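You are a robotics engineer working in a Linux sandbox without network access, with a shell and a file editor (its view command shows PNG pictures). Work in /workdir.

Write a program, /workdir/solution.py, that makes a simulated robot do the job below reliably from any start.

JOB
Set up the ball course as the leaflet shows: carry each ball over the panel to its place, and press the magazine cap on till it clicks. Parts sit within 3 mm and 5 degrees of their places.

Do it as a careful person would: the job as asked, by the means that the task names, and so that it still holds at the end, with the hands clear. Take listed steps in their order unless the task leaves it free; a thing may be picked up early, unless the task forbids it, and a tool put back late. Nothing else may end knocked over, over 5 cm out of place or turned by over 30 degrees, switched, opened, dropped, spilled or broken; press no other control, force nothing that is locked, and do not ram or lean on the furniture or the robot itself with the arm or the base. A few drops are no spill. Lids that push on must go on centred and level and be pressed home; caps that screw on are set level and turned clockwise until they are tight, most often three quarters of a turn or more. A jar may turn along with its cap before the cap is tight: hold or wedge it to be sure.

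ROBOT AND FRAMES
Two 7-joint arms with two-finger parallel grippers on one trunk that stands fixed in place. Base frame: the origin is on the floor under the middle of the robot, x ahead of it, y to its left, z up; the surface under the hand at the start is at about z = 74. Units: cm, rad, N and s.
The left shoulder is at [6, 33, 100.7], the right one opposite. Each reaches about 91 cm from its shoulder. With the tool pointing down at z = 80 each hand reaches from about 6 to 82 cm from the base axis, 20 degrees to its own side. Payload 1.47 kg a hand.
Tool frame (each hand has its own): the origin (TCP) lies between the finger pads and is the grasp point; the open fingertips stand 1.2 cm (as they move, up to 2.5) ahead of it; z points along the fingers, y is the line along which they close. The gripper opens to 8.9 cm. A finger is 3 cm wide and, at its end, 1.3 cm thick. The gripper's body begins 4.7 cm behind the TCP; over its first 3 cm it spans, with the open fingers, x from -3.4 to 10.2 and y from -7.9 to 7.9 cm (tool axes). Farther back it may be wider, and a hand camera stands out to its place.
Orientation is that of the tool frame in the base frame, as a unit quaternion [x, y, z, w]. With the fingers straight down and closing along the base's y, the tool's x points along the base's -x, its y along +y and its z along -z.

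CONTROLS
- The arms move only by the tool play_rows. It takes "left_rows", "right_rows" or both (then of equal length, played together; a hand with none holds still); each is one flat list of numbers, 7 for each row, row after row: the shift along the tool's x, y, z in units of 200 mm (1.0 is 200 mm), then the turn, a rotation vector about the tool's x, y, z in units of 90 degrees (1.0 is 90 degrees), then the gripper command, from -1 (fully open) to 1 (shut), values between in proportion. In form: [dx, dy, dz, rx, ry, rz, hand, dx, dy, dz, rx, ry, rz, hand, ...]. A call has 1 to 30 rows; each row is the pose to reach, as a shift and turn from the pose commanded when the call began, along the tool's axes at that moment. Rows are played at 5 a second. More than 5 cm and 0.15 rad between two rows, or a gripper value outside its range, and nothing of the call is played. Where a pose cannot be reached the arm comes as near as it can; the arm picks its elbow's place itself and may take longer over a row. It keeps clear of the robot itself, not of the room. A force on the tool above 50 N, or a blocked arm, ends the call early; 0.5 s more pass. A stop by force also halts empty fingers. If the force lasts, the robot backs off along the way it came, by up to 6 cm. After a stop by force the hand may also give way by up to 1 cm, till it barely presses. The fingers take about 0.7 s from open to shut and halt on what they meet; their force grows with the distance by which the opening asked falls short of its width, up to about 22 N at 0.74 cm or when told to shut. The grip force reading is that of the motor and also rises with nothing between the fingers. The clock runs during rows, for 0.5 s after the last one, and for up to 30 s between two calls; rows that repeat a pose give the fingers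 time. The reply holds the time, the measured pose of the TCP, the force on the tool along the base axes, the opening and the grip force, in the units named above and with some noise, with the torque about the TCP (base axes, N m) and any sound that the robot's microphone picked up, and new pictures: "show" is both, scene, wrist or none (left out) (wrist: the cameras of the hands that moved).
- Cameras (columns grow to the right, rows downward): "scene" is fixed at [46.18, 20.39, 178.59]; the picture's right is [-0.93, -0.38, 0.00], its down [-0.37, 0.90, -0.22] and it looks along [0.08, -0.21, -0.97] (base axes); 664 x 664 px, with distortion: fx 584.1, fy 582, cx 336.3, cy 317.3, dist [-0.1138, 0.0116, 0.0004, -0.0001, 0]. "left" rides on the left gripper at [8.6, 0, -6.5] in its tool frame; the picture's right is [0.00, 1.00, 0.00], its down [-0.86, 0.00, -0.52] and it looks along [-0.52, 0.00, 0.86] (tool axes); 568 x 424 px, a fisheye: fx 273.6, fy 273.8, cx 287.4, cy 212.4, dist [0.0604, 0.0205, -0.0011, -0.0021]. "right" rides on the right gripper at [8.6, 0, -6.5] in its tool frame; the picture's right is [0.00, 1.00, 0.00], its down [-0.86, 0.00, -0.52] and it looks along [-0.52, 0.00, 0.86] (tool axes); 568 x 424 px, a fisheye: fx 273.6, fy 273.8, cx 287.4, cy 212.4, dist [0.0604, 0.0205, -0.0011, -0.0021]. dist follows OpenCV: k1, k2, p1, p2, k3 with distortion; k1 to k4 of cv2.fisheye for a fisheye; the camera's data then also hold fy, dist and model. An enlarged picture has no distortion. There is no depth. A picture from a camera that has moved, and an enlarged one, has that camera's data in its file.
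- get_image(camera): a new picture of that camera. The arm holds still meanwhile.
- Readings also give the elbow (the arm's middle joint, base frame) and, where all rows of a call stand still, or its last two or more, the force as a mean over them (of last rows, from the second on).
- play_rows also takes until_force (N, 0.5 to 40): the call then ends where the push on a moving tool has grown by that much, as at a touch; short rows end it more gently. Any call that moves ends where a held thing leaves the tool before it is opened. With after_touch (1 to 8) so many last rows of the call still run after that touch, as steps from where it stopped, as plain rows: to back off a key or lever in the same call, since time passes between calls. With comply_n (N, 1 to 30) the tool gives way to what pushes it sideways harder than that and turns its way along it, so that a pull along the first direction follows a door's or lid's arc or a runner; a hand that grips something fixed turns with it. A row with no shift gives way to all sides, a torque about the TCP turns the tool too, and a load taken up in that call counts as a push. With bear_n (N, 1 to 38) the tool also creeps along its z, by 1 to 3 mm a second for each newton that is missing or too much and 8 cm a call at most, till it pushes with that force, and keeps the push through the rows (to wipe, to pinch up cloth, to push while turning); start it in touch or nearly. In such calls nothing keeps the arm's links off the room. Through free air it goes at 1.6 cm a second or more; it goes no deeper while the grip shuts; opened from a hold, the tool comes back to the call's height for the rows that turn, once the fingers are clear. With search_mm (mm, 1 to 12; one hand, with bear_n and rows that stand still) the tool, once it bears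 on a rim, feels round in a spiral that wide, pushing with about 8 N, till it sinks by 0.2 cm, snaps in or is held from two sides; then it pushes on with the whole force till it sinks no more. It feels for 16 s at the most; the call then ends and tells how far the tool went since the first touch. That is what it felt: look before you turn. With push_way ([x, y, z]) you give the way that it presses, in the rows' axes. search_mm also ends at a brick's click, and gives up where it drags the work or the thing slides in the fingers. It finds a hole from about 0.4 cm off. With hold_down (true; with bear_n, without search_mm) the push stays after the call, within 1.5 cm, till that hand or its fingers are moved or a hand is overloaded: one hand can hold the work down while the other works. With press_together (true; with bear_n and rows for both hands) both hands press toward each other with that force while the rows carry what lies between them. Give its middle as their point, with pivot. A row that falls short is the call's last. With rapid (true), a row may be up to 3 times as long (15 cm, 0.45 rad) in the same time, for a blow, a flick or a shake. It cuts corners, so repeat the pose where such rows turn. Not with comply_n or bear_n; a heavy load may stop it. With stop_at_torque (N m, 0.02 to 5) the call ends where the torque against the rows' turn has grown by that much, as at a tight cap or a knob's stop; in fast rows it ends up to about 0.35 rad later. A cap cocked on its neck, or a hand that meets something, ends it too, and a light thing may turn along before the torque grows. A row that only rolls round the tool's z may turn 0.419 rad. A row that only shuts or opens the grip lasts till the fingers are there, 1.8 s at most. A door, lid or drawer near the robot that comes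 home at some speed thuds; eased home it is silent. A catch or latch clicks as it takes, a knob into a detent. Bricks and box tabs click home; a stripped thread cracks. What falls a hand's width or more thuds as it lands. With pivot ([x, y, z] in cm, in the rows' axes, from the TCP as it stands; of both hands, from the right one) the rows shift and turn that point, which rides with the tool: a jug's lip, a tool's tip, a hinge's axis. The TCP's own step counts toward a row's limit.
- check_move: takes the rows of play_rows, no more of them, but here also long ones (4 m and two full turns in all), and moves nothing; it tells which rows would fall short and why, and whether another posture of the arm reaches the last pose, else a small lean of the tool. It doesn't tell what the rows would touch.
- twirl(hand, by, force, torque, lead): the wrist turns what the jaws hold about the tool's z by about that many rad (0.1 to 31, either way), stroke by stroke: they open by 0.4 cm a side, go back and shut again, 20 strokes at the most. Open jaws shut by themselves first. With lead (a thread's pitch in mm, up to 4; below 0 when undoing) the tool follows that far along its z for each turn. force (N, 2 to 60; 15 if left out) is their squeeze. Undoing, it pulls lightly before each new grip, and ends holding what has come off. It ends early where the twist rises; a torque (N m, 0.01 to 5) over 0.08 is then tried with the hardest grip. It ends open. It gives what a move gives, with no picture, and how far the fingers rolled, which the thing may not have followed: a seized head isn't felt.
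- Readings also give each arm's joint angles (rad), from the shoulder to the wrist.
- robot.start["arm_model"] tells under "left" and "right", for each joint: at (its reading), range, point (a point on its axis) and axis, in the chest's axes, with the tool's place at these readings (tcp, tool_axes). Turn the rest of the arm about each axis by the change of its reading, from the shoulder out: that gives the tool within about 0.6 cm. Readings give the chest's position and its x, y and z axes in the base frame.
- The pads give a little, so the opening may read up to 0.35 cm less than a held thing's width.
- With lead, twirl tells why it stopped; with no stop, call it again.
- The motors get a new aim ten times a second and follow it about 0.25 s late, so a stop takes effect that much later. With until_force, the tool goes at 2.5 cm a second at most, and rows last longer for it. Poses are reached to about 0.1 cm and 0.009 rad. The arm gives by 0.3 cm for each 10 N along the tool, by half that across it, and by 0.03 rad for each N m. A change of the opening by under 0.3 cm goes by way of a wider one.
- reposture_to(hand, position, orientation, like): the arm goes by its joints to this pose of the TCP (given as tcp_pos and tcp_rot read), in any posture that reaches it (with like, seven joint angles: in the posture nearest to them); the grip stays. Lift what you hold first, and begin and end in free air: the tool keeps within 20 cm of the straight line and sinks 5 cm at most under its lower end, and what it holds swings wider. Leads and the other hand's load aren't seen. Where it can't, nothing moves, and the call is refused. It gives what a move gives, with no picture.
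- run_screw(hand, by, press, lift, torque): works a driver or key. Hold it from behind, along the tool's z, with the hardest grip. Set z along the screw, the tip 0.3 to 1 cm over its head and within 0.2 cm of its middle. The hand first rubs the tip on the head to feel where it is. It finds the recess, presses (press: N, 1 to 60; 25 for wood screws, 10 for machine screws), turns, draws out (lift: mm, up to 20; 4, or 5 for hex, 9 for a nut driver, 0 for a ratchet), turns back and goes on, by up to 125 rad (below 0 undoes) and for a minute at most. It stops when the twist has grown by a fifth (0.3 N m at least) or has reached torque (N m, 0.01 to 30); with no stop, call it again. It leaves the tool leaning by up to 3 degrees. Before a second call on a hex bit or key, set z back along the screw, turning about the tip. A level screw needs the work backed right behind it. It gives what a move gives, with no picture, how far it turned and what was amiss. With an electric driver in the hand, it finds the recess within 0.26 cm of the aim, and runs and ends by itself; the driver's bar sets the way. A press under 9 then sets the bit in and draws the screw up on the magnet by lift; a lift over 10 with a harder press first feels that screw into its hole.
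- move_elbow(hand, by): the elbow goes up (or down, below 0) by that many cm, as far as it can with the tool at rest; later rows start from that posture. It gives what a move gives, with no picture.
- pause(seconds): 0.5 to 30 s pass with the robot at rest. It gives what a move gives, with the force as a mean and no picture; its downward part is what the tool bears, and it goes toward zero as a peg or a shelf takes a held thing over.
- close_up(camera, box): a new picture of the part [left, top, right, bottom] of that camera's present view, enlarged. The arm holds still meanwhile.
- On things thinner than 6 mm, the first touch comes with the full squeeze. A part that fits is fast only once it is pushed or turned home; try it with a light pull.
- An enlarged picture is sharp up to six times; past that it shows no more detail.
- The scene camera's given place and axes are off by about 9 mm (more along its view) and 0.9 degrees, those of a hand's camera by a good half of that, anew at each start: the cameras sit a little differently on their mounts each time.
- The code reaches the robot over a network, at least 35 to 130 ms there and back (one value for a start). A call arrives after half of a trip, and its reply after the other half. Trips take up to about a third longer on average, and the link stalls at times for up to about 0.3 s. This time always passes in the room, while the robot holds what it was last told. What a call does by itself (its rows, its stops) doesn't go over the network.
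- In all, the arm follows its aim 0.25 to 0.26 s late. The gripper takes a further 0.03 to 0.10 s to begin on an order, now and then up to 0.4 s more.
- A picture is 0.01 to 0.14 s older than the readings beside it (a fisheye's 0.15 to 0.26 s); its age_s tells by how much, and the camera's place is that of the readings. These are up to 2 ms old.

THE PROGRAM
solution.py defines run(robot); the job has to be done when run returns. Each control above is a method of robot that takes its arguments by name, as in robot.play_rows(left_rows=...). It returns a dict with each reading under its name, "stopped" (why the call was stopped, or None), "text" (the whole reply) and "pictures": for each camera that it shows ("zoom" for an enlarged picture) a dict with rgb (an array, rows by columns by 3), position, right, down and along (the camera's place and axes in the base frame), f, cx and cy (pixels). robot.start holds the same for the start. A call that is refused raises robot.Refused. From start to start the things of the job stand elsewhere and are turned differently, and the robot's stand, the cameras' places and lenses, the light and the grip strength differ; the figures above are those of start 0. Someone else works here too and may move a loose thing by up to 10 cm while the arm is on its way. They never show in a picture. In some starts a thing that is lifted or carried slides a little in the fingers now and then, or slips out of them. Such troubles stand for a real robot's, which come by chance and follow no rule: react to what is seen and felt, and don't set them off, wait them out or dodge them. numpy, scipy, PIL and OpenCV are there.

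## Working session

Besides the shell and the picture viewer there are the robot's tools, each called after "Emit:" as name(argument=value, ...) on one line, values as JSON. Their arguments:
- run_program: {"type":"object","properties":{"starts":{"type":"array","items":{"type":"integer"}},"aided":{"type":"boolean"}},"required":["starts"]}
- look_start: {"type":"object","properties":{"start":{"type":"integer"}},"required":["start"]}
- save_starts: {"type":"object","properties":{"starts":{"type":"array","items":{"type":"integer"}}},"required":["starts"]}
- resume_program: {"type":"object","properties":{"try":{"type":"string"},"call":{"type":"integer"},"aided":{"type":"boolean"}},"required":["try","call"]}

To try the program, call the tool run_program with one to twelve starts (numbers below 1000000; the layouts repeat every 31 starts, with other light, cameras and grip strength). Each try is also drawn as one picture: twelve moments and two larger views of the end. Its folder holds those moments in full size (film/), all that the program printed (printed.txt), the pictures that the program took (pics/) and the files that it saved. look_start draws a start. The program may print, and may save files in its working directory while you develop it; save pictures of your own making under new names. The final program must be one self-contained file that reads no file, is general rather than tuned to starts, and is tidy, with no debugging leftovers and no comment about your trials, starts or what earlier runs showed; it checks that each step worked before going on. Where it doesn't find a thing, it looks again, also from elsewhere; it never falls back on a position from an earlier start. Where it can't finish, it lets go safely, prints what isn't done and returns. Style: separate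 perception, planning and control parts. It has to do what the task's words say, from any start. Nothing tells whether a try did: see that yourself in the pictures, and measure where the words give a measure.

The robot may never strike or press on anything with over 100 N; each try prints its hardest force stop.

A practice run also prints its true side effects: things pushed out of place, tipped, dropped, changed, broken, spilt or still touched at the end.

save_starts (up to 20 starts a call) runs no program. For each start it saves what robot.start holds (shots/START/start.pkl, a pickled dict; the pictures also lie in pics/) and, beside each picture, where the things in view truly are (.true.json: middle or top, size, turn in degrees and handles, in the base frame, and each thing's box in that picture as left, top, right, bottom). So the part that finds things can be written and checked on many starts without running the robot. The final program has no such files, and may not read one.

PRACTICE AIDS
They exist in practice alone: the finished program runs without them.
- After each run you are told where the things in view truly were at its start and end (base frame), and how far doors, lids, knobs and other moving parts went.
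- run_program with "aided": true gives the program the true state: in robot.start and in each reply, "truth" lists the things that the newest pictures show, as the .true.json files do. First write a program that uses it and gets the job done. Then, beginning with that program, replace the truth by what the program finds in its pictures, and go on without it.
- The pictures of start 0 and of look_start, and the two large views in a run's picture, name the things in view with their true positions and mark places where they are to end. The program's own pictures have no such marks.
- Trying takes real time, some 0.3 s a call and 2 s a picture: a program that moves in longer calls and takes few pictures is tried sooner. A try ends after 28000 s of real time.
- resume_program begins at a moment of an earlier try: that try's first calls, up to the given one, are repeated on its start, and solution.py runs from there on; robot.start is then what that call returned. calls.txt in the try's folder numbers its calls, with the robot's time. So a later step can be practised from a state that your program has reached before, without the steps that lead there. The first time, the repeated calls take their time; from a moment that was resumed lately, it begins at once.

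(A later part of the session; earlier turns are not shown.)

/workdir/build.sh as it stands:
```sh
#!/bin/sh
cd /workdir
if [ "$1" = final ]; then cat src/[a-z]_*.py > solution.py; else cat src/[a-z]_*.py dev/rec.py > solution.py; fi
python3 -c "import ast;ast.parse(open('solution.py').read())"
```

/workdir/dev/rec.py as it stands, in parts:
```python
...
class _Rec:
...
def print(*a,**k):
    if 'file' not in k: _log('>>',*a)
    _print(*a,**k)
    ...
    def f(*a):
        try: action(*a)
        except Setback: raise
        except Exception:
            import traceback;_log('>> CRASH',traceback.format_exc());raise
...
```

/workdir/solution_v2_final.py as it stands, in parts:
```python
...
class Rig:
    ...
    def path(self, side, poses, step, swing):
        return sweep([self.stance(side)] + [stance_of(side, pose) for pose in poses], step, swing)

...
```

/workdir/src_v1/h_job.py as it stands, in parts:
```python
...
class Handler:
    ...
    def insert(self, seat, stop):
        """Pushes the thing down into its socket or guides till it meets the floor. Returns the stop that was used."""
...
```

```bash
cd /workdir && cat src/c_views.py && sed -n 60,135p runs/048_start331/calls.txt | cut -c1-200
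```

```text
# ======================================================================================
# Perception
# ======================================================================================

class Camera:
    """What is learnt about one camera: how it sits on its mount, and how its data differ from the arm's."""

    def __init__(self, name):
        self.name = name
        self.fault = Pose()
        self.offsets = []
        self.table_colour = None

    def note(self, given, tool):
        expected = tool @ CAMERA_MOUNT
        self.offsets.append(np.r_[expected.p - given.p, rotvec(expected.R @ given.R.T)])

    def true_pose(self, given):
        if self.offsets:
            offset = np.mean(self.offsets, axis=0)
            given = Pose(given.p + offset[:3], from_rotvec(offset[3:]) @ given.R)
        return given @ self.fault


class View:
    """A picture with its camera. A hand's view also knows where its own fingers and the other hand were."""

    def __init__(self, picture, camera, tool=None, opening=OPEN, other_hand=None):
        self.camera, self.lens, self.rgb = camera, picture, picture["rgb"]
        axes = np.column_stack([picture["right"], picture["down"], picture["along"]])
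        self.given = Pose(picture["position"], Rotation.from_matrix(axes).as_matrix())
        self.smooth = cv2.GaussianBlur(self.rgb.astype(np.float32), (0, 0), 0.7)
        self.f, self.size = picture["f"], np.array(self.rgb.shape[1::-1])
        self.tool, self.opening, self.plain = tool, opening, picture.get("dist") is not None
        self.hand = None
        if tool is not None:
            camera.note(self.given, tool)
            self.hand = join([fingers(opening), box((-3, 3), (-8.7, 8.7), (-9, -4.7))]).placed(tool)
            self.screens = join([self.hand, other_hand])
        self.cache = {}

    @property
    def pose(self):
        return self.camera.true_pose(self.given)

    def project(self, points):
        """The pixels at which points of the base frame show."""
        local = self.pose.inverse()(points)
        x, y, z = local[..., 0], local[..., 1], local[..., 2]
        k = self.lens.get("dist")
        if k is not None and self.lens["model"] == "fisheye":
            r = np.hypot(x, y) + 1e-9
            t = np.arctan2(r, z)
            scale = np.where(t < 1.25, t * np.polyval([*k[3::-1], 1], t * t), 9.0) / r
            u, v = x * scale, y * scale
        else:
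            u, v = x / np.maximum(z, 1e-3), y / np.maximum(z, 1e-3)
            if k is not None:
                r2 = np.minimum(u * u + v * v, 2.0)
                scale = np.polyval([k[4], k[1], k[0], 1], r2)
                u, v = (u * scale + 2 * k[2] * u * v + k[3] * (r2 + 2 * u * u),
                        v * scale + 2 * k[3] * u * v + k[2] * (r2 + 2 * v * v))
        return np.stack([self.lens["cx"] + self.f * u, self.lens["cy"] + self.lens.get("fy", self.f) * v], -1)

    def framed(self, pixels, margin=3):
        return ((pixels > margin) & (pixels < self.size - 1 - margin)).all(-1)

    def sees(self, points):
        seen = self.framed(self.project(points))
        return seen if self.hand is None else seen & ~self.screens.hides(points, self.pose.p, grow=0.12)

    def room_mask(self):
        """1 where the picture shows the room, 0 on its border, its dark corners and the hand's own fingers."""
        mask = np.zeros(self.rgb.shape[:2], np.uint8)
        mask[1:-1, 1:-1] = 1
        if self.lens.get("model") == "fisheye":
            rows, columns = np.indices(mask.shape)
            mask[np.hypot(columns - self.lens["cx"], rows - self.lens["cy"]) > 1.1 * self.f] = 0
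        if self.hand is not None:
            for i in range(len(self.hand.centre)):
                pixels = self.project(Solids(*(field[i:i + 1] for field in self.hand)).skin(2.0))
                cv2.fillConvexPoly(mask, cv2.convexHull(np.clip(pixels, -3000, 3000).astype(np.int32)), 0)
        return cv2.erode(mask, np.ones((5, 5)))

    def slopes(self, blur):
        """The picture's change along its rows and its columns, over about that many pixels, without soft shading."""
        blur = max(1, round(blur))
        if blur not in self.cache:
            soft = cv2.GaussianBlur(self.smooth, (0, 0), 0.8 * blur) - cv2.GaussianBlur(self.smooth, (0, 0), 3 * blur)
            self.cache[blur] = [cv2.Sobel(soft, -1, *order, scale=blur / 8) for order in ((1, 0), (0, 1))]
        return self.cache[blur]

    def scale_at(self, point):
        """Pixels for each cm."""
        return self.f / np.linalg.norm(point - self.pose.p)

    @staticmethod
    def sample(image, pixels):
        pixels = np.clip(pixels, -9, 9999).astype(np.float32)
        return cv2.remap(image, pixels[..., 0], pixels[..., 1], cv2.INTER_LINEAR, borderMode=cv2.BORDER_REPLICATE)

    def plan_view(self, frame, half, per_cm):
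        """The picture's brightness laid out on the xy plane of a frame, and where that plane is in the picture."""
        x, y = (np.arange(-round(h * per_cm), round(h * per_cm) + 1) / per_cm for h in half)
        pixels = self.project(frame(np.stack(np.meshgrid(x, y, [0], indexing="ij"), -1)[:, :, 0]))
        blur = max(0.3, 0.4 * self.scale_at(frame.p) / per_cm)
        return self.sample(cv2.GaussianBlur(self.smooth.mean(-1), (0, 0), blur), pixels), self.framed(pixels)


class Matches(NamedTuple):
    """Edge points of a model (in its own frame) and the picture's edges that were found for them."""
    view: View
    point: np.ndarray
    pixel: np.ndarray
    normal: np.ndarray
    tolerance: float
    sought: int


def visible_edges(thing, pose, view, blockers=None):
    """The thing's edge points that the view shows, with their pixels and the edges' normals there."""
    eye = pose.inverse()(view.pose.p)
    edges = thing.outline(eye)
    edges = edges.where(view.sees(pose(edges.point)))
    if thing.cover is not None:
        edges = edges.where(~thing.cover.hides(edges.point, eye))
    if blockers is not None:
        edges = edges.where(~blockers.hides(pose(edges.point), view.pose.p))
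    pixel, ahead, outside = (view.project(pose(edges.point + 0.01 * way)) for way in (0, edges.tangent, edges.outward))
    normal = unit(ahead - pixel)[:, ::-1] * [1, -1]
    return edges, pixel, normal * np.where(((outside - pixel) * normal).sum(1) < 0, -1, 1)[:, None]


def slide_to_edges(thing, pose, views, blockers, slack, axes=(X, Y)):
    """Shifts the pose along two axes, by up to `slack` cm, till the pictures' edges lie best on the thing's.

    Returns how strong they are there, and the pose.
    """
    step = np.clip(3 / min(view.scale_at(pose.p) for view in views), 0.08, 0.22)
    steps = step * np.arange(-round(slack / step), round(slack / step) + 1)
    shifts = np.array(list(itertools.product(steps, steps))) @ np.array(axes)
    votes, voters = -1e-6 * np.linalg.norm(shifts, axis=1), 20
    for view in views:
        edges, pixel, normal = visible_edges(thing, pose, view, blockers)
        if len(pixel):
            few = slice(None, None, 1 + len(pixel) // 70)
            pixels = view.project(pose(edges.point[few])[:, None] + shifts)
            du, dv = (view.sample(slope, pixels) for slope in view.slopes(0.64 * step * view.scale_at(pose.p)))
            nu, nv, change = normal[few, 0, None, None], normal[few, 1, None, None], edges.change[few, None]
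            across, along = nu * du + nv * dv, nu * dv - nv * du
            strength = np.where(change.any(-1), (across * change).sum(-1) - abs((along * change).sum(-1)),
                                np.linalg.norm(across, axis=-1) - np.linalg.norm(along, axis=-1))
            votes, voters = votes + np.tanh(np.maximum(strength, 0) / 5).sum(0), voters + len(strength)
    return votes.max() / voters, pose.shifted(shifts[votes.argmax()])


def match_edges(thing, pose, view, reach, blockers=None):
    """Seeks each visible edge point of the thing in the picture, up to `reach` cm across its edge."""
    edges, pixel, normal = visible_edges(thing, pose, view, blockers)
    if not len(pixel):
        return Matches(view, edges.point, pixel, normal, 1.0, 0)
    span, along = max(2, round(reach * view.scale_at(pose.p))), normal[:, ::-1] * [1, -1]
    steps = np.arange(-span - 5, span + 5.1, 0.5)
    across = pixel[:, None] + steps[:, None] * normal[:, None]
    before, middle, after = (view.sample(view.smooth, across + s * along[:, None]) for s in (-1.5, 0, 1.5))
    profile = (before + middle + after) / 3
    slope, steps = profile[:, 2:] - profile[:, :-2], steps[1:-1]
    signed = np.einsum("nsc,nc->ns", slope, edges.change)
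    strength = np.where(edges.change.any(1)[:, None], np.maximum(signed, 0), np.linalg.norm(slope, axis=-1))
    crosswise = np.linalg.norm(after - before, axis=-1)[:, 1:-1] / 3

    inner = strength[:, 1:-1]
    peak = (inner >= strength[:, :-2]) & (inner > strength[:, 2:]) & (abs(steps[1:-1]) <= span)
    peak &= inner > np.maximum(3, 1.3 * cv2.blur(strength, (21, 1))[:, 1:-1])
    peak &= crosswise[:, 1:-1] < 0.6 * np.linalg.norm(slope, axis=-1)[:, 1:-1]
    merit = peak * np.sqrt(inner) * np.exp(-(steps[1:-1] / span) ** 2)
    best, row = merit.argmax(1) + 1, np.arange(len(pixel))
    a, b, c = (strength[row, best + i] for i in (-1, 0, 1))
    shift = steps[best] + 0.25 * (a - c) / np.minimum(a - 2 * b + c, -1e-6)
    found = peak.any(1)
    return Matches(view, edges.point[found], (pixel + shift[:, None] * normal)[found], normal[found],
                   max(0.5, span / 5), len(pixel))


def edge_errors(matches, pose):
    return ((matches.view.project(pose(matches.point)) - matches.pixel) * matches.normal).sum(1)


class Spread(NamedTuple):
    """How far a pose may be off: cm along and degrees about three axes."""
    shift: tuple
    swing: tuple
    axes: np.ndarray = np.eye(3)

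    def stiffness(self):
        reaches = self.shift, np.radians(self.swing)
        return block_diag(*(self.axes / np.square(reach) @ self.axes.T for reach in reaches))


ON_LEVEL = Spread((1, 1, 0.001), (0.01, 0.01, 10))
STANDING = Spread((1, 1, 0.01), (0.25, 0.25, 10))
FREE = Spread((1, 1, 1), (5, 5, 5))
ON_MOUNT = Spread((0.7, 0.7, 0.7), (0.9, 0.9, 0.9))


def adjust(all_matches, pose, stiffness, cameras=(), rounds=4):
    """Moves the pose, and the given cameras on their mounts, till the matched edges meet."""
    start, count = pose, 6 * (1 + len(cameras))
    stiffness = block_diag(stiffness, *[ON_MOUNT.stiffness()] * len(cameras))
    for _ in range(rounds):
        moved = [np.r_[pose.p - start.p, rotvec(pose.R @ start.R.T)]]
        moved += [np.r_[c.fault.p, rotvec(c.fault.R)] for c in cameras]
        normal_matrix, gradient = stiffness, stiffness @ np.concatenate(moved)
        for m in all_matches:
            points, eye = pose(m.point), m.view.pose
            pixels = m.view.project(points + 0.01 * np.vstack([np.zeros(3), np.eye(3)])[:, None])
            error = ((pixels[0] - m.pixel) * m.normal).sum(1) / m.tolerance
            pull = ((pixels[1:] - pixels[0]) * m.normal).sum(-1).T / (0.01 * m.tolerance)
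            jacobian = np.zeros((len(points), count))
            jacobian[:, :6] = np.hstack([pull, np.cross(points - pose.p, pull)])
            if m.view.camera in cameras:
                i = 6 + 6 * cameras.index(m.view.camera)
                jacobian[:, i:i + 6] = -np.hstack([pull @ eye.R, np.cross(points - eye.p, pull) @ eye.R])
            weighted = jacobian.T / (1 + error ** 2)
            normal_matrix, gradient = normal_matrix + weighted @ jacobian, gradient + weighted @ error
        step = -np.linalg.solve(normal_matrix, gradient).reshape(-1, 6)
        pose = Pose(pose.p + step[0, :3], from_rotvec(step[0, 3:]) @ pose.R)
        for camera, s in zip(cameras, step[1:]):
            camera.fault = camera.fault @ Pose(s[:3], from_rotvec(s[3:]))
    return pose


def fit(thing, pose, views, spread=FREE, reaches=(0.5, 0.3, 0.15, 0.08), blockers=None):
    """Refines a pose on the thing's edges. Returns it with the share of the edge points that it explains."""
    spin = pose.R[:, thing.round_about]
    stiffness = spread.stiffness() + block_diag(np.zeros((3, 3)), 1e6 * spin @ spin.T)
    for reach in reaches:
        matches = [match_edges(thing, pose, view, reach, blockers) for view in views]
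        pose = adjust(matches, pose, stiffness)
    tolerance = 0.04 if len(views) == 1 else 0.07
    explained = sum((abs(edge_errors(m, pose)) < max(1.0, tolerance * m.view.scale_at(pose.p))).sum() for m in matches)
    return pose, explained / max(sum(m.sought for m in matches), 25)


def rough_panel(views):
    """Finds the panel to within a few cm by its stripes. Returns its pose and the share of it that shows stripes."""
    per_cm, best = 3, (None, 0.0)
    for yaw in range(-40, 41, 8):
        frame = Pose((55, 0, TABLE + Panel.TOP), turn(Z, yaw))
        stripes = 0
        for view in views:
            grey, framed = view.plan_view(frame, (40, 55), per_cm)
            grey = np.log(grey + 10)
            wave = (grey - cv2.blur(grey, (2 * per_cm, 1))) * np.exp(1j * np.pi * np.arange(grey.shape[1]) / per_cm)
            energy = np.hypot(*(cv2.GaussianBlur(part, (0, 0), 1.5 * per_cm) for part in (wave.real, wave.imag)))
            stripes = np.maximum(stripes, ramp(energy, 0.03, 0.12) * framed)
        share = cv2.blur(stripes, (34 * per_cm + 1, 16 * per_cm + 1))
        i, j = np.unravel_index(share.argmax(), share.shape)
        if share[i, j] > best[1]:
            best = Pose(frame((i / per_cm - 40, j / per_cm - 55, -Panel.TOP)), frame.R), float(share[i, j])
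    return best


def panel_in_view(view, guess):
    """The panel's pose as one uncalibrated view shows it, and how well the edges fit."""
    per_cm, slack, best = 5, 7, (-1.0, guess)
    x, y = np.meshgrid(*(np.arange(-h * per_cm, h * per_cm + 1) / per_cm for h in (10, 20)), indexing="ij")
    template = cv2.GaussianBlur(PANEL.brightness(x, y).astype(np.float32), (0, 0), 1.2)
    for yaw in np.arange(-9, 9.1, 1.5):
        frame = Pose(guess((0, 0, Panel.TOP)), guess.R @ turn(Z, yaw))
        grey, _ = view.plan_view(frame, (10 + slack, 20 + slack), per_cm)
        _, score, _, (j, i) = cv2.minMaxLoc(cv2.matchTemplate(grey, template, cv2.TM_CCOEFF_NORMED))
        if score > best[0]:
            best = score, Pose(frame((i / per_cm - slack, j / per_cm - slack, -Panel.TOP)), frame.R)
    trials = [fit(PANEL, best[1] @ Pose(slip * Y), [view], Spread((1, 1, 1), (1, 1, 3)), (0.6, 0.4, 0.25, 0.15, 0.08))
              for slip in (0, -2, 2)]
    return max(trials, key=lambda trial: trial[1])


def calibrate(views, guess):
    """Finds the panel's pose and each camera's place on its mount from views of the panel.

    Returns the pose and the views that agree with it.
    """
    matches = []
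    for view in views:
        pose, share = panel_in_view(view, guess)
        if share > 0.45:
            matches.append(match_edges(PANEL, pose, view, 0.08))
    cameras = list({m.view.camera: None for m in matches})
    pose, stiffness = guess, ON_LEVEL._replace(shift=(5, 5, 0.001)).stiffness()
    for tolerance in (30, 8, 2):
        pose = adjust([m._replace(tolerance=tolerance) for m in matches], pose, stiffness, cameras)
    pose = adjust([match_edges(PANEL, pose, m.view, 0.08) for m in matches], pose, stiffness, cameras)
    return pose, [m.view for m in matches if np.median(abs(edge_errors(m, pose))) < 1.0]

60 109.3 s close_up
61 113.3 s play_rows
62 114.3 s play_rows
63 116.2 s play_rows
64 117.7 s play_rows
65 117.8 s close_up
66 124.8 s play_rows
67 125.1 s check_move
68 128.1 s play_rows
69 128.3 s close_up
70 128.4 s close_up
71 132.3 s play_rows
72 133.3 s play_rows
73 135.6 s play_rows
74 137.0 s play_rows
75 138.8 s play_rows
76 138.9 s close_up
77 139.0 s close_up
78 142.8 s play_rows
79 145.0 s play_rows
80 145.2 s close_up
81 145.3 s close_up
82 147.1 s play_rows
83 148.1 s play_rows
84 151.3 s play_rows
85 153.3 s play_rows
86 153.5 s get_image
87 153.6 s get_image
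88 155.5 s play_rows
89 155.6 s get_image
90 155.8 s get_image
91 157.9 s play_rows
92 158.0 s get_image
93 161.1 s play_rows
94 161.2 s get_image
95 164.2 s play_rows
96 164.3 s get_image
97 167.2 s play_rows
98 167.3 s get_image
99 170.2 s play_rows
100 170.4 s get_image
101 201.4 s play_rows
102 202.4 s play_rows
103 203.7 s play_rows
104 205.8 s play_rows
105 205.9 s get_image
106 206.0 s get_image
107 207.9 s play_rows
108 208.0 s get_image
109 208.2 s get_image
110 210.4 s play_rows
111 210.6 s get_image
112 213.6 s play_rows
113 213.7 s get_image
114 216.4 s play_rows
115 216.5 s get_image
116 219.6 s play_rows
117 219.8 s get_image
118 222.2 s play_rows
119 222.4 s get_image
120 253.4 s play_rows
121 254.5 s play_rows
122 255.7 s play_rows
123 257.8 s play_rows
124 257.9 s get_image
125 258.1 s get_image
126 259.9 s play_rows
127 260.1 s get_image
128 260.2 s get_image
129 262.3 s play_rows
130 262.4 s get_image
131 265.5 s play_rows
132 265.6 s get_image
133 268.3 s play_rows
134 268.4 s get_image
135 271.6 s play_rows
```

```bash
cd /workdir && ./build.sh && python3 -c "
import sys;sys.path.insert(0,'dev')
import cv2,numpy as np
fs=['091_zoom','092_zoom','096_zoom','097_zoom','103_left','104_right']
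import glob
fs=sorted(glob.glob('runs/048_start331/pics/*.png'))
print([f.split('/')[-1] for f in fs][20:50])
ims=[cv2.imread('runs/048_start331/pics/%s.png'%f) for f in ['091_zoom','092_zoom','096_zoom','097_zoom','103_left','104_right']]
ims=[cv2.resize(i,(int(i.shape[1]*480/i.shape[0]),480)) for i in ims]
r1=np.hstack(ims[:4]);r2=np.hstack(ims[4:])
W=max(r1.shape[1],r2.shape[1])
pad=lambda r:np.pad(r,((0,0),(0,W-r.shape[1]),(0,0)))
cv2.imwrite('v/a331.png',np.vstack([pad(r1),pad(r2)]))
"
```

```text
['046_zoom.png', '055_zoom.png', '056_zoom.png', '060_zoom.png', '061_zoom.png', '069_left.png', '072_zoom.png', '078_zoom.png', '083_zoom.png', '084_zoom.png', '091_zoom.png', '092_zoom.png', '096_zoom.png', '097_zoom.png', '103_left.png', '104_right.png', '106_left.png', '107_right.png', '109_right.png', '112_right.png', '114_left.png', '116_left.png', '119_scene.png', '125_left.png', '126_right.png', '128_left.png', '129_right.png', '131_right.png', '134_right.png', '136_left.png']
```

View /workdir/v/a331.png

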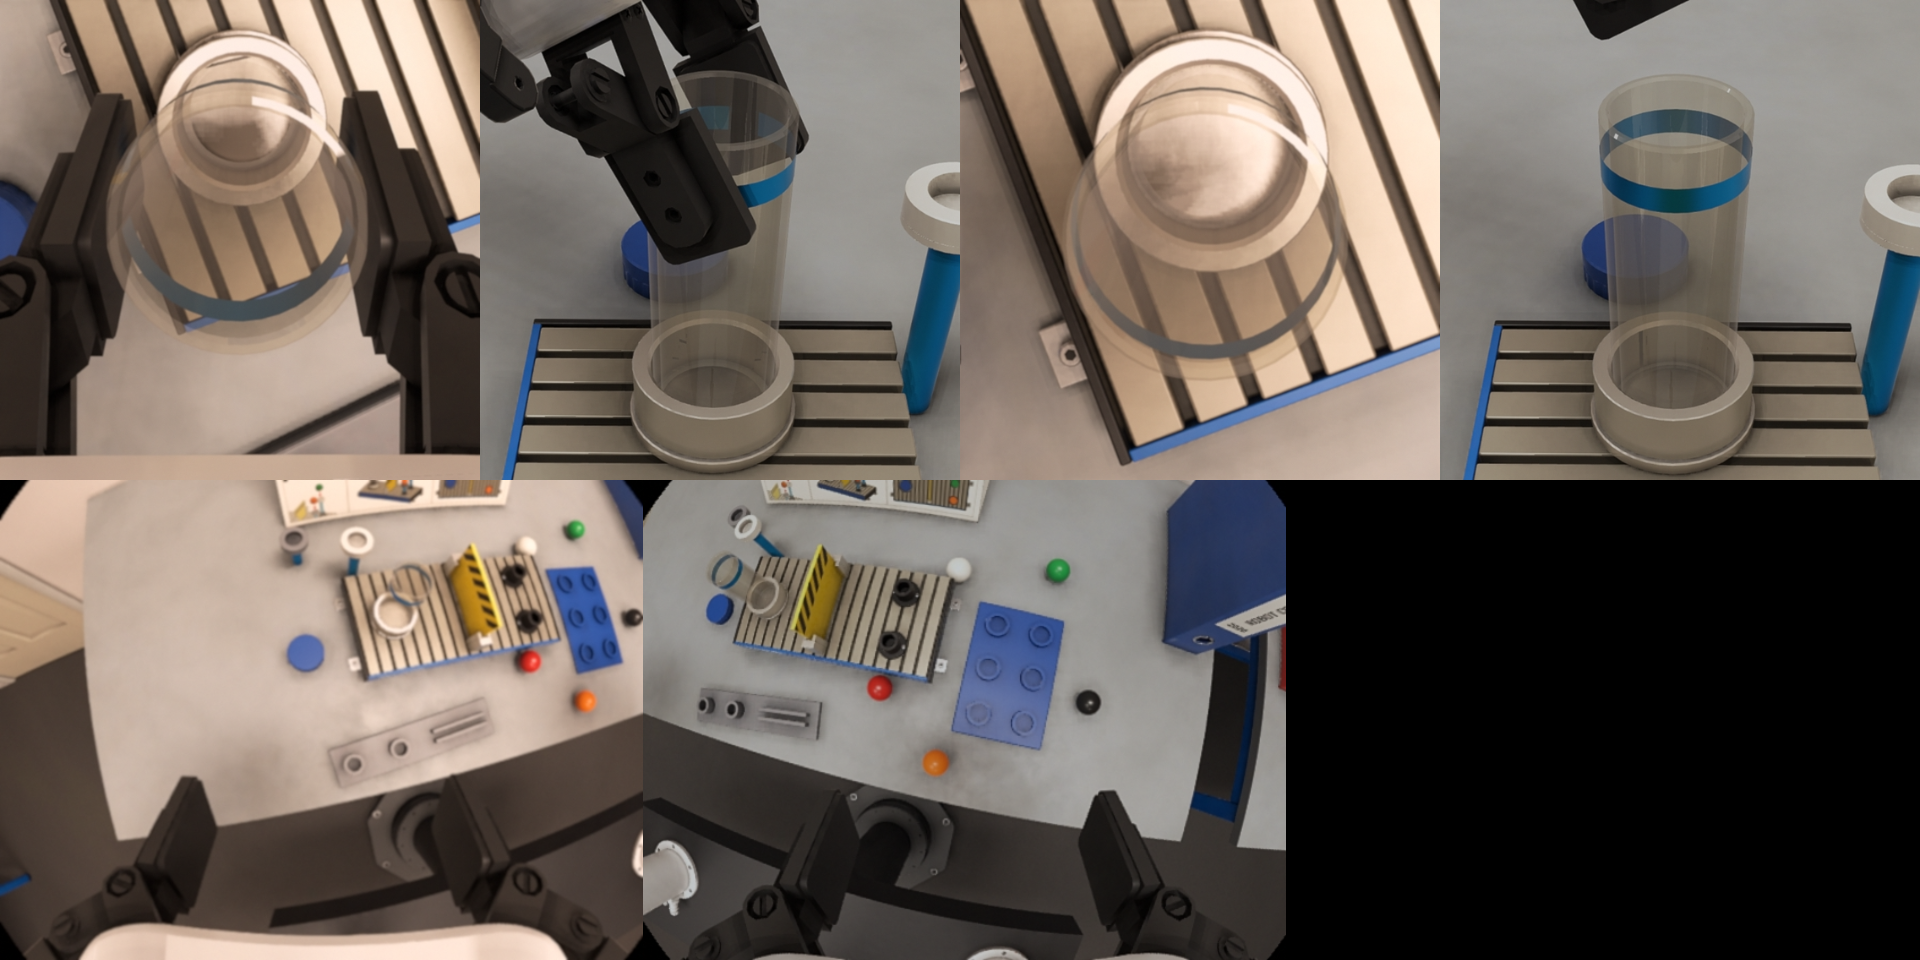

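Emit:
run_program(starts=[331], aided=true)

```text
start 331: the program ran to its end; ended at 468 s after 302 calls; force stops 0; side effects: none; picture: runs/049_start331/film.png
truly, at the start (base frame, cm): magazine tube middle [84.1, 34.8, 80.1], turned 38.0 degrees; tall ball stand middle [69.6, 20.2, 79.4], turned -21.0 degrees; short ball stand middle [74.5, 28.1, 77.4], turned -86.0 degrees; hurdle plate middle [42.7, 9.8, 79.0], turned -85.0 degrees; practice ball middle [54.7, -35.7, 75.9], turned -129.0 degrees; practice ball middle [70.5, -12.6, 75.9], turned -124.0 degrees; practice ball middle [50.2, -5.3, 75.9], turned -57.0 degrees; practice ball middle [74.3, -27.6, 75.9], turned 132.0 degrees; practice ball middle [41.5, -15.6, 75.9], turned -144.0 degrees; magazine cap middle [58.5, 30.0, 74.9], turned 89.0 degrees; parts rack middle [42.1, 16.7, 75.3], turned -85.0 degrees; ball rack middle [56.5, -23.5, 74.5], turned -90.0 degrees
truly, at the end (base frame, cm): magazine tube middle [60.5, 16.6, 83.7], turned 17.0 degrees; tall ball stand middle [64.5, -5.9, 82.8], turned -51.0 degrees; short ball stand middle [56.5, -6.0, 80.8], turned -157.0 degrees; hurdle plate middle [60.5, 5.0, 81.2], turned 0.0 degrees; practice ball middle [60.3, 16.5, 79.5], turned -86.0 degrees; practice ball middle [60.6, 16.6, 83.3], turned -74.0 degrees; practice ball middle [64.5, -5.9, 89.6], turned 152.0 degrees; practice ball middle [56.5, -6.0, 85.6], turned -154.0 degrees; magazine cap middle [60.5, 16.6, 89.9], turned 37.0 degrees
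The ball course is set up.
real 482 cpu 68
```

```bash
cd /workdir && grep -nE "tube|>>" runs/049_start331/dev.log | cut -c1-220 | head -50
```

```text
9: 22  24    ex tube 9v 0.07 0.00 [-0.1 -5.   0. ] [0. 0. 0.] at [60.5  16.02 77.6 ] TERR [-236.  -187.8   36. ] t0
10: 22  24    ex tube 9v 0.71 0.74 [ 0.9 -1.7 -0. ] [-0. -0.  0.] at [84.1  34.85 74.  ] TERR [ 0.   0.5 -0. ] t0
11: 22  24    ex tube 9v 0.70 0.73 [ 0.4  0.1 -0.1] [-2. -6.  0.] at [84.15 34.85 73.99] TERR [ 0.1  0.6 -0.1] t0
52: 52  91 PLAN tube left 1.5 gap 2.00 [84. 35. 85.  0. 30. -0.] [ 60.  17.  89. -20.  30.  -0.]
53: 59  98    ex tube 1v 0.43 -0.02 [-0.4 -0.9  0. ] [-0. -0. -0.] at [84.06 34.76 74.  ] TERR [-0.4 -0.4 -0. ] t0
54: 59  98    ex tube 1v 0.43 -0.02 [ 19.6 -10.9   0. ] [-0. -0.  0.] at [84.06 34.76 74.  ] TERR [-0.4 -0.4  0. ] t0
55: 59  98    ex tube 1v 0.03 0.29 [ -3.5 -24.4  -0. ] [-0.  0. -0.] at [87.25 26.91 74.  ] TERR [ 31.5 -78.9  -0. ] t0
56: 59  98    ex tube 1v 0.19 0.40 [ 9.1 -2.5 -0. ] [   0.    0. -313.] at [82.42 29.1  76.34] TERR [ 41.2 -75.8 -37.6] t0
57: 59  98    ex tube 1v 0.29 0.38 [17.5 12.3 -0. ] [  -0.   -0. -603.] at [83.26 30.58 76.34] TERR [ 41.8 -76.8 -37.6] t0
58: 59  98    ex tube 1v 0.05 0.35 [24.4 -9.2 -0. ] [   0.   -0. -514.] at [83.63 37.15 76.34] TERR [-51.  -16.1 -37.6] t0
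59: 59  98    ex tube 1v 0.02 0.38 [  2.  -24.6  -0. ] [ -0.   0. 281.] at [79.75 28.6  76.34] TERR [-28.8  -2.8 -37.6] t0
60: 59  98    ex tube 1v 0.02 0.38 [ -29.1 -112.5   -0. ] [   0.    0. 3073.] at [79.75 28.6  76.34] TERR [-28.8  -2.8 -37.6] t0
61: 61 102    ex tube 1vz 0.68 0.11 [-0.6 -1.2  0.5] [-2.  1.  0.] at [84.04 34.73 74.05] TERR [-0.5 -0.6  0.5] t0
62: 66 110    ex tube 1vz 0.62 0.36 [ 0.  -0.2  0.2] [ 2. -0. -0.] at [84.04 34.49 77.15] TERR [0.4 0.  0.5] t0
63: 66 110    ex tube 1vz 0.62 0.36 [ 0.  -0.2  0.2] [ 2. -0. -0.] at [84.04 34.49 77.15] TERR [0.4 0.  0.5] t0
64: 66 110    ex tube 1vz 0.27 0.11 [12.7  0.4 -9.8] [ 2.  5. -0.] at [84.1  34.55 78.23] TERR [ 1.5  0.6 11.3] t0
67: 71 120    ex tube 2vz 0.58 0.55 [0.2 0.  0.1] [ 1. -4.  0.] at [60.54 16.67 82.79] TERR [ 0.1 -0.4  0.9] t0
68: 71 120    ex tube 2vz 0.58 0.55 [0.2 0.  0.1] [ 1. -4.  0.] at [60.54 16.67 82.79] TERR [ 0.1 -0.4  0.9] t0
69: 71 120    ex tube 2vz 0.37 0.35 [ 13.4  -6.6 -34.9] [-29. -31.  -1.] at [60.72 16.41 81.37] TERR [  0.2  -1.2 -13.4] t0
73: 80 132    ex tube 2vz 0.42 0.62 [0.3 0.4 0.2] [ 6. -3. -0.] at [60.51 16.59 77.69] TERR [-0.2  0.3  0.9] t0
74: 80 132    ex tube 2vz 0.42 0.62 [0.3 0.4 0.2] [ 6. -3. -0.] at [60.51 16.59 77.69] TERR [-0.2  0.3  0.9] t0
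75: 80 132    ex tube 2vz 0.19 0.31 [13.4 -5.6 -1.3] [-22. -34.  -0.] at [60.69 16.39 79.63] TERR [-0.2 -0.  20.2] t0
77: 84 138    ex tube 2vz 0.65 0.62 [ 0.6  0.5 -1. ] [-2. -4. -0.] at [60.55 16.59 77.59] TERR [ 0.2 -0.2 -0.1] t0
198:302 468 >> The ball course is set up.
199:302 468 >> real 482 cpu 68
```

```bash
cd /workdir && cat runs/048_start331/pics/096_zoom.json; echo; cat runs/048_start331/pics/103_left.json; echo; cat src/a_head.py | sed -n 1,240p; cat src/g_control.py
```

```text
{"position": [63.94, 15.12, 105.68], "right": [-0.3425, -0.9395, -0.0007], "down": [-0.9393, 0.3424, 0.0208], "along": [-0.0193, 0.0077, -0.9998], "f": 1188.2, "cx": 292.8, "cy": 44.6, "age_s": 0.21}
{"position": [46.86, 29.17, 119.78], "right": [-0.2074, -0.9783, -0.0028], "down": [-0.9779, 0.2074, -0.0282], "along": [0.0283, -0.0031, -0.9996], "f": 273.6, "cx": 287.4, "cy": 212.4, "fy": 273.8, "dist": [0.0604, 0.0205, -0.0011, -0.0021], "model": "fisheye", "age_s": 0.223}
"""Sets up the ball course shown on the leaflet with a two-armed robot.

The file has six parts: geometry, models of the things, perception, planning, control and the job itself.
Lengths are in cm, forces in N and angles in degrees unless a name says otherwise.
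"""
import itertools
from collections import Counter
from contextlib import suppress
from functools import cached_property
from typing import NamedTuple

import cv2
import numpy as np
from scipy.linalg import block_diag
from scipy.spatial.transform import Rotation

# ======================================================================================
# Geometry
# ======================================================================================

X, Y, Z = np.eye(3)
TABLE = 74.0


def unit(v):
    v = np.asarray(v, float)
    return v / np.maximum(np.linalg.norm(v, axis=-1, keepdims=True), 1e-12)


def turn(axis, degrees):
    return Rotation.from_rotvec(np.radians(degrees) * np.asarray(axis, float)).as_matrix()


def rotvec(matrix):
    return Rotation.from_matrix(matrix).as_rotvec()


def from_rotvec(vector):
    return Rotation.from_rotvec(vector).as_matrix()


def angle_between(a, b):
    return float(np.degrees(np.arccos(np.clip(unit(a) @ unit(b), -1, 1))))


def aligning(a, b):
    """The smallest rotation that takes direction a to direction b."""
    axis = np.cross(a, b)
    return turn(unit(axis if np.linalg.norm(axis) > 1e-9 else np.cross(a, [0.6, 0.8, 0.1])), angle_between(a, b))


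def azimuth(v):
    return float(np.degrees(np.arctan2(v[1], v[0])))


def wrap(value, period=360.0):
    return (value + period / 2) % period - period / 2


def ramp(x, low, high):
    return np.clip((x - low) / (high - low), 0, 1)


def grid(x, y, z):
    return np.array(list(itertools.product(x, y, z)), float)


def on_axis(heights):
    return np.outer(heights, Z)


class Pose:
    """A position p and a rotation R. Calling it takes points from its own frame outward."""

    def __init__(self, p=(0, 0, 0), R=np.eye(3)):
        self.p, self.R = np.array(p, float), np.array(R, float)

    def __call__(self, points):
        return np.asarray(points, float) @ self.R.T + self.p

    def __matmul__(self, other):
        return Pose(self(other.p), self.R @ other.R)

    def inverse(self):
        return Pose(-self.p @ self.R, self.R.T)

    def shifted(self, shift):
        return Pose(self.p + shift, self.R)

    def near(self, other, cm, degrees):
        swing = np.degrees(np.linalg.norm(rotvec(self.R.T @ other.R)))
        return np.linalg.norm(self.p - other.p) < cm and swing < degrees

    @property
    def axis(self):
        return self.R[:, 2]


class Solids(NamedTuple):
    """A union of boxes, cylinders and spheres; `curved` marks the axes along which each is round."""
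    centre: np.ndarray
    axes: np.ndarray
    half: np.ndarray
    curved: np.ndarray

    def placed(self, pose):
        return Solids(pose(self.centre), pose.R @ self.axes, self.half, self.curved)

    def _local(self, points):
        return np.matmul(points[None] - self.centre[:, None], self.axes)

    def distance(self, points):
        """Signed distance from each point to the nearest surface."""
        p, curved = self._local(points), self.curved[:, None]
        radial = np.sqrt((p * p * curved).sum(-1)) - self.half[:, :1]
        radial[~self.curved[:, 0]] = -np.inf
        q = np.concatenate([np.where(curved, -np.inf, abs(p) - self.half[:, None]), radial[..., None]], -1)
        return (np.linalg.norm(np.maximum(q, 0), axis=-1) + np.minimum(q.max(-1), 0)).min(0)

    def hides(self, points, eye, grow=-0.04):
        """Tells for each point whether a solid lies between it and the eye."""
        o = self._local(points)
        d = self._local(eye[None]) - o + 1e-9
        half, curved = self.half[:, None] + grow, self.curved[:, None]
        near, far = (-half - o) / d, (half - o) / d
        enter, leave = np.minimum(near, far).max(-1), np.maximum(near, far).min(-1)
        a, b = (d * d * curved).sum(-1) + 1e-12, (o * d * curved).sum(-1)
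        root = np.sqrt(np.maximum(b * b - a * ((o * o * curved).sum(-1) - half[..., 0] ** 2), 0))
        enter, leave = np.maximum(enter, (-b - root) / a), np.minimum(leave, (-b + root) / a)
        return ((enter < leave) & (leave > 0) & (enter < 1)).any(0)

    def bounds(self):
        """The lowest and the highest corner of a box round them all."""
        spans = self.axes * self.half[:, None]
        extent = (abs(spans) * ~self.curved[:, None]).sum(-1) + np.linalg.norm(spans * self.curved[:, None], axis=-1)
        return (self.centre - extent).min(0), (self.centre + extent).max(0)

    def skin(self, spacing):
        """Points spread over the surfaces."""
        points = []
        for centre, axes, half, curved in zip(*self):
            steps = [np.linspace(-1, 1, int(np.ceil(2 * h / spacing)) + 1) for h in half]
            grid = np.stack(np.meshgrid(*steps), -1).reshape(-1, 3)
            grid = grid[abs(grid).max(1) > 0.999]
            if curved.any():
                grid[:, curved] = unit(grid[:, curved]) * abs(grid[:, curved]).max(1, keepdims=True)
            points.append(grid * half @ axes.T + centre)
        return np.vstack(points)


def join(parts):
    """Joins named tuples of arrays field by field."""
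    parts = list(parts)
    return type(parts[0])(*map(np.concatenate, zip(*parts)))


def lowest(pose, body):
    """The height of the lowest point of a list of solids at this pose."""
    return join(body).placed(pose).bounds()[0][2]


def box(x, y, z, curved=(False, False, False)):
    """A box given by its extent (from, to) along each axis."""
    extent = np.array([x, y, z], float)
    return Solids(extent.mean(1)[None], np.eye(3)[None], np.ptp(extent, axis=1)[None] / 2, np.array([curved]))


def cylinder(radius, z, at=(0, 0)):
    return box((at[0] - radius, at[0] + radius), (at[1] - radius, at[1] + radius), z, (True, True, False))


def sphere(radius):
    return box(*[(-radius, radius)] * 3, (True, True, True))


class Outline(NamedTuple):
    """Points on the edges of a thing, with the way the colour changes on leaving it (zero: any way)."""
    point: np.ndarray
    tangent: np.ndarray
    outward: np.ndarray
    change: np.ndarray

    def where(self, keep):
        return Outline(*(field[keep] for field in self))


LEAVING = {None: (0, 0, 0), "white": (-1, -1, -1), "black": (1, 1, 1), "blue": (1, 0, -1), "red": (-2, 1, 1),
           "green": (2, -3, 2), "orange": (-1, 0, 1), "yellow": (-1, -1, 2), "tinted": (0, 1, 2)}


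def outline(point, tangent, outward, colour):
    fields = (point, tangent, outward, unit(LEAVING[colour]))
    return Outline(*(np.broadcast_to(np.asarray(f, float), np.shape(point)) for f in fields))


def spokes(count):
    """Level unit vectors, evenly spread."""
    a = np.linspace(0, 2 * np.pi, count, endpoint=False)
    return np.column_stack([np.cos(a), np.sin(a), 0 * a])


def ring(radius, centre, colour=None, out=1, up=0, count=40):
    """A level circle; one leaves the coloured side by going outward (`out`) and upward (`up`)."""
    radial = spokes(count)
    return outline(centre + radius * radial, np.cross(Z, radial), out * radial + up * Z, colour)


def line(a, b, count, outward=Z, colour=None):
    a, b = np.array(a, float), np.array(b, float)
    return outline(a + np.outer((np.arange(count) + 0.5) / count, b - a), unit(b - a), outward, colour)


def flanks(radius, z, eye, colour=None, count=14):
    """The two sides of a cylinder about the z axis as the eye sees them."""
    toward = unit(eye * [1, 1, 0])
    cos = min(radius / max(np.hypot(*eye[:2]), 1e-6), 1.0)
    sides = [cos * toward + s * np.sqrt(1 - cos * cos) * np.cross(Z, toward) for s in (-1, 1)]
    edges = join(line(radius * n + z[0] * Z, radius * n + z[1] * Z, count, n, colour) for n in sides)
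    return edges.where(np.full(2 * count, cos < 0.8))


def end_silhouette(radius, z, up, eye, colour=None, count=40):
    """The part of a cylinder's end circle (up: 1 the top, -1 the foot) that borders on the background."""
    edges, radial = ring(radius, z * Z, colour, 1, up, count), spokes(count)
    sight = eye - edges.point
    return edges.where(((sight * radial).sum(1) > 0) != (up * sight[:, 2] > 0))


def box_silhouette(solid, eye, colour=None, spacing=0.5):
    """The edges of a box that border on the background."""
    centre, axes, half = solid.centre[0], solid.axes[0], solid.half[0]
    eye, edges = (eye - centre) @ axes, []
    for i, s, t in itertools.product(range(3), (-1, 1), (-1, 1)):
        j, k = (i + 1) % 3, (i + 2) % 3
        if (s * eye[j] > half[j]) != (t * eye[k] > half[k]):
            middle, along = centre + s * half[j] * axes[:, j] + t * half[k] * axes[:, k], half[i] * axes[:, i]
            count = max(3, int(2 * half[i] / spacing))
            edges.append(line(middle - along, middle + along, count, s * axes[:, j] + t * axes[:, k], colour))
    return join(edges)



# ======================================================================================
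# Control
# ======================================================================================

class Setback(Exception):
    """Something did not go as planned; the step may be tried again."""


class Rig:
    """The robot's arms and cameras, with their latest readings. A pace is the cm and degrees of one row."""
    PACES = {"quick": (9.0, 18.0), "steady": (2.5, 6.0), "slow": (2.0, 4.0), "feel": (0.45, 1.5), "creep": (0.15, 1.0)}
    MOST_ROWS, MOST_CALLS = 30, 8
    EASY_JOINTS = (0.0, -0.3, 0.0, 1.7, 0.0, 0.8, 0.0)

    def __init__(self, robot):
        self.robot, self.readings = robot, dict(robot.start)
        self.cameras = {name: Camera(name) for name in ("scene", *SIDES)}
        self.asked_opening = dict.fromkeys(SIDES, OPEN)
        self.clicks = 0

    def tool(self, side):
        return Pose(self.readings[side + "_tcp_pos"], Rotation.from_quat(self.readings[side + "_tcp_rot"]).as_matrix())

    def opening(self, side):
        return self.readings[side + "_opening"]

    def stance(self, side):
        return stance_of(side, self.tool(side), SIDES[side] * np.degrees(self.readings[side + "_joint angles"][6]))

    def hand(self, side):
        return join([HAND_BODY, fingers(self.opening(side))]).placed(self.tool(side))

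    def view(self, camera, picture):
        if camera not in SIDES:
            return View(picture, self.cameras[camera])
        return View(picture, self.cameras[camera], self.tool(camera), self.opening(camera), self.hand(other(camera)))

    def start_views(self):
        return [self.view(name, picture) for name, picture in self.robot.start["pictures"].items()]

    def look(self, camera):
        return self.view(camera, self.robot.get_image(camera=camera)["pictures"][camera])

    def close_up(self, side, points, margin=1.0):
        """An enlarged view of the points from a hand's camera."""
        eye = self.tool(side) @ CAMERA_MOUNT
        place = dict(zip(("position", "right", "down", "along"), (eye.p, *eye.R.T)))
        wide = View({**self.robot.start["pictures"][side], **place}, Camera(side))
        pixels = wide.project(points)
        half = np.clip(np.ptp(pixels, axis=0).max() / 2 + margin * wide.scale_at(points.mean(0)), 48, 170)
        middle = np.clip((pixels.min(0) + pixels.max(0)) / 2, half, wide.size - half)
        frame = [int(edge) for edge in (*(middle - half), *(middle + half))]
        return self.view(side, self.robot.close_up(camera=side, box=frame)["pictures"]["zoom"])

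    def rows(self, steps):
        """The rows for poses that are given for each hand in its present tool frame."""
        length, rows = max(map(len, steps.values())), {}
        for side, poses in steps.items():
            grip = float(np.clip(1 - 2 * self.asked_opening[side] / OPEN, -1, 1))
            poses = poses + poses[-1:] * (length - len(poses))
            rows[side + "_rows"] = [float(v) for p in poses for v in (*p.p / 20, *rotvec(p.R) / (np.pi / 2), grip)]
        return rows

    def can_follow(self, side, poses):
        """Tells whether the arm, as it stands now, would get through these poses."""
        steps = [self.tool(side).inverse() @ pose for pose in self.path(side, poses, 40.0, 90.0)]
        with suppress(self.robot.Refused):
            return "short" not in self.robot.check_move(**self.rows({side: steps}))["text"]
        return True

    def wrist_flipped(self, side):
        return self.readings[side + "_joint angles"][5] < 0

    def stretch(self, side):
        """Stretches the arm out high, where wound-up joints can turn back to the middle of their ranges.

        A move by joints swings the hand about, so it first rises well above all that stands on the table.
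        """
        self.shift({side: (117 - self.tool(side).p[2]) * Z}, "quick", rest=0)
        goal = stance(SHOULDERS[side] + (53, 0, 34.5), 0, 54)
        for height in (127, 120, 115):
            self.move({side: [stance((41, 46 * SIDES[side], height), 0, 40)]}, "quick")
            with suppress(self.robot.Refused):
                self.readings.update(self.robot.reposture_to(
                    hand=side, position=goal.p.tolist(), orientation=Rotation.from_matrix(goal.R).as_quat().tolist(),
                    like=list(self.EASY_JOINTS)))
            if np.allclose(self.readings[side + "_joint angles"], self.EASY_JOINTS, atol=0.9):
                break

    def play(self, steps, **options):
        """Plays one call's rows, and counts the clicks that are heard."""
        try:
            reply = self.robot.play_rows(**self.rows(steps), **options)
        except self.robot.Refused as refusal:
            raise Setback(f"a move was refused ({refusal})") from refusal
        self.readings.update(reply)
        self.clicks += any(word in str(reply.get("heard")) for word in ("click", "snap"))
        return reply

    def path(self, side, poses, step, swing):
        return sweep([self.stance(side)] + [stance_of(side, pose) for pose in poses], step, swing)

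    def move(self, routes, pace="steady", rest=2, **options):
        """Takes each given hand through its list of poses and lets it come to rest. Returns the last reply."""
        paths = {side: self.path(side, poses, *self.PACES[pace]) for side, poses in routes.items()}
        paths = {side: poses + poses[-1:] * rest for side, poses in paths.items()}
        if pace == "quick":
            options["rapid"] = True
        for _ in range(self.MOST_CALLS):
            steps = {side: [self.tool(side).inverse() @ pose for pose in poses] for side, poses in paths.items()}
            overturned = [i for poses in steps.values() for i, p in enumerate(poses) if not p.near(Pose(), np.inf, 160)]
            count = max(1, min([self.MOST_ROWS, *overturned]))
            reply = self.play({side: poses[:count] for side, poses in steps.items()}, **options)
            paths = {side: self.path(side, [poses[count]], *self.PACES[pace]) + poses[count + 1:]
                     for side, poses in paths.items() if poses[count:]}
            if reply["stopped"] or not paths:
                break
        return reply

    def shift(self, shifts, pace, rest=2, **options):
        """Moves each given hand straight by a vector of the base frame, without turning it. Returns the last reply."""
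        count = max(1, int(np.ceil(max(map(np.linalg.norm, shifts.values())) / self.PACES[pace][0])))
        shares = np.r_[np.arange(count + 1) / count, np.ones(rest)]
        if pace == "quick":
            options["rapid"] = True
        for done in range(0, len(shares) - 1, self.MOST_ROWS):
            ahead = shares[done + 1:][:self.MOST_ROWS] - shares[done]
            reply = self.play({side: [Pose(share * shift @ self.tool(side).R) for share in ahead]
                               for side, shift in shifts.items()}, **options)
            if reply["stopped"]:
                break
        return reply

    def set_fingers(self, side, opening):
        self.asked_opening[side] = opening
        self.play({side: [Pose()] * 2})
```

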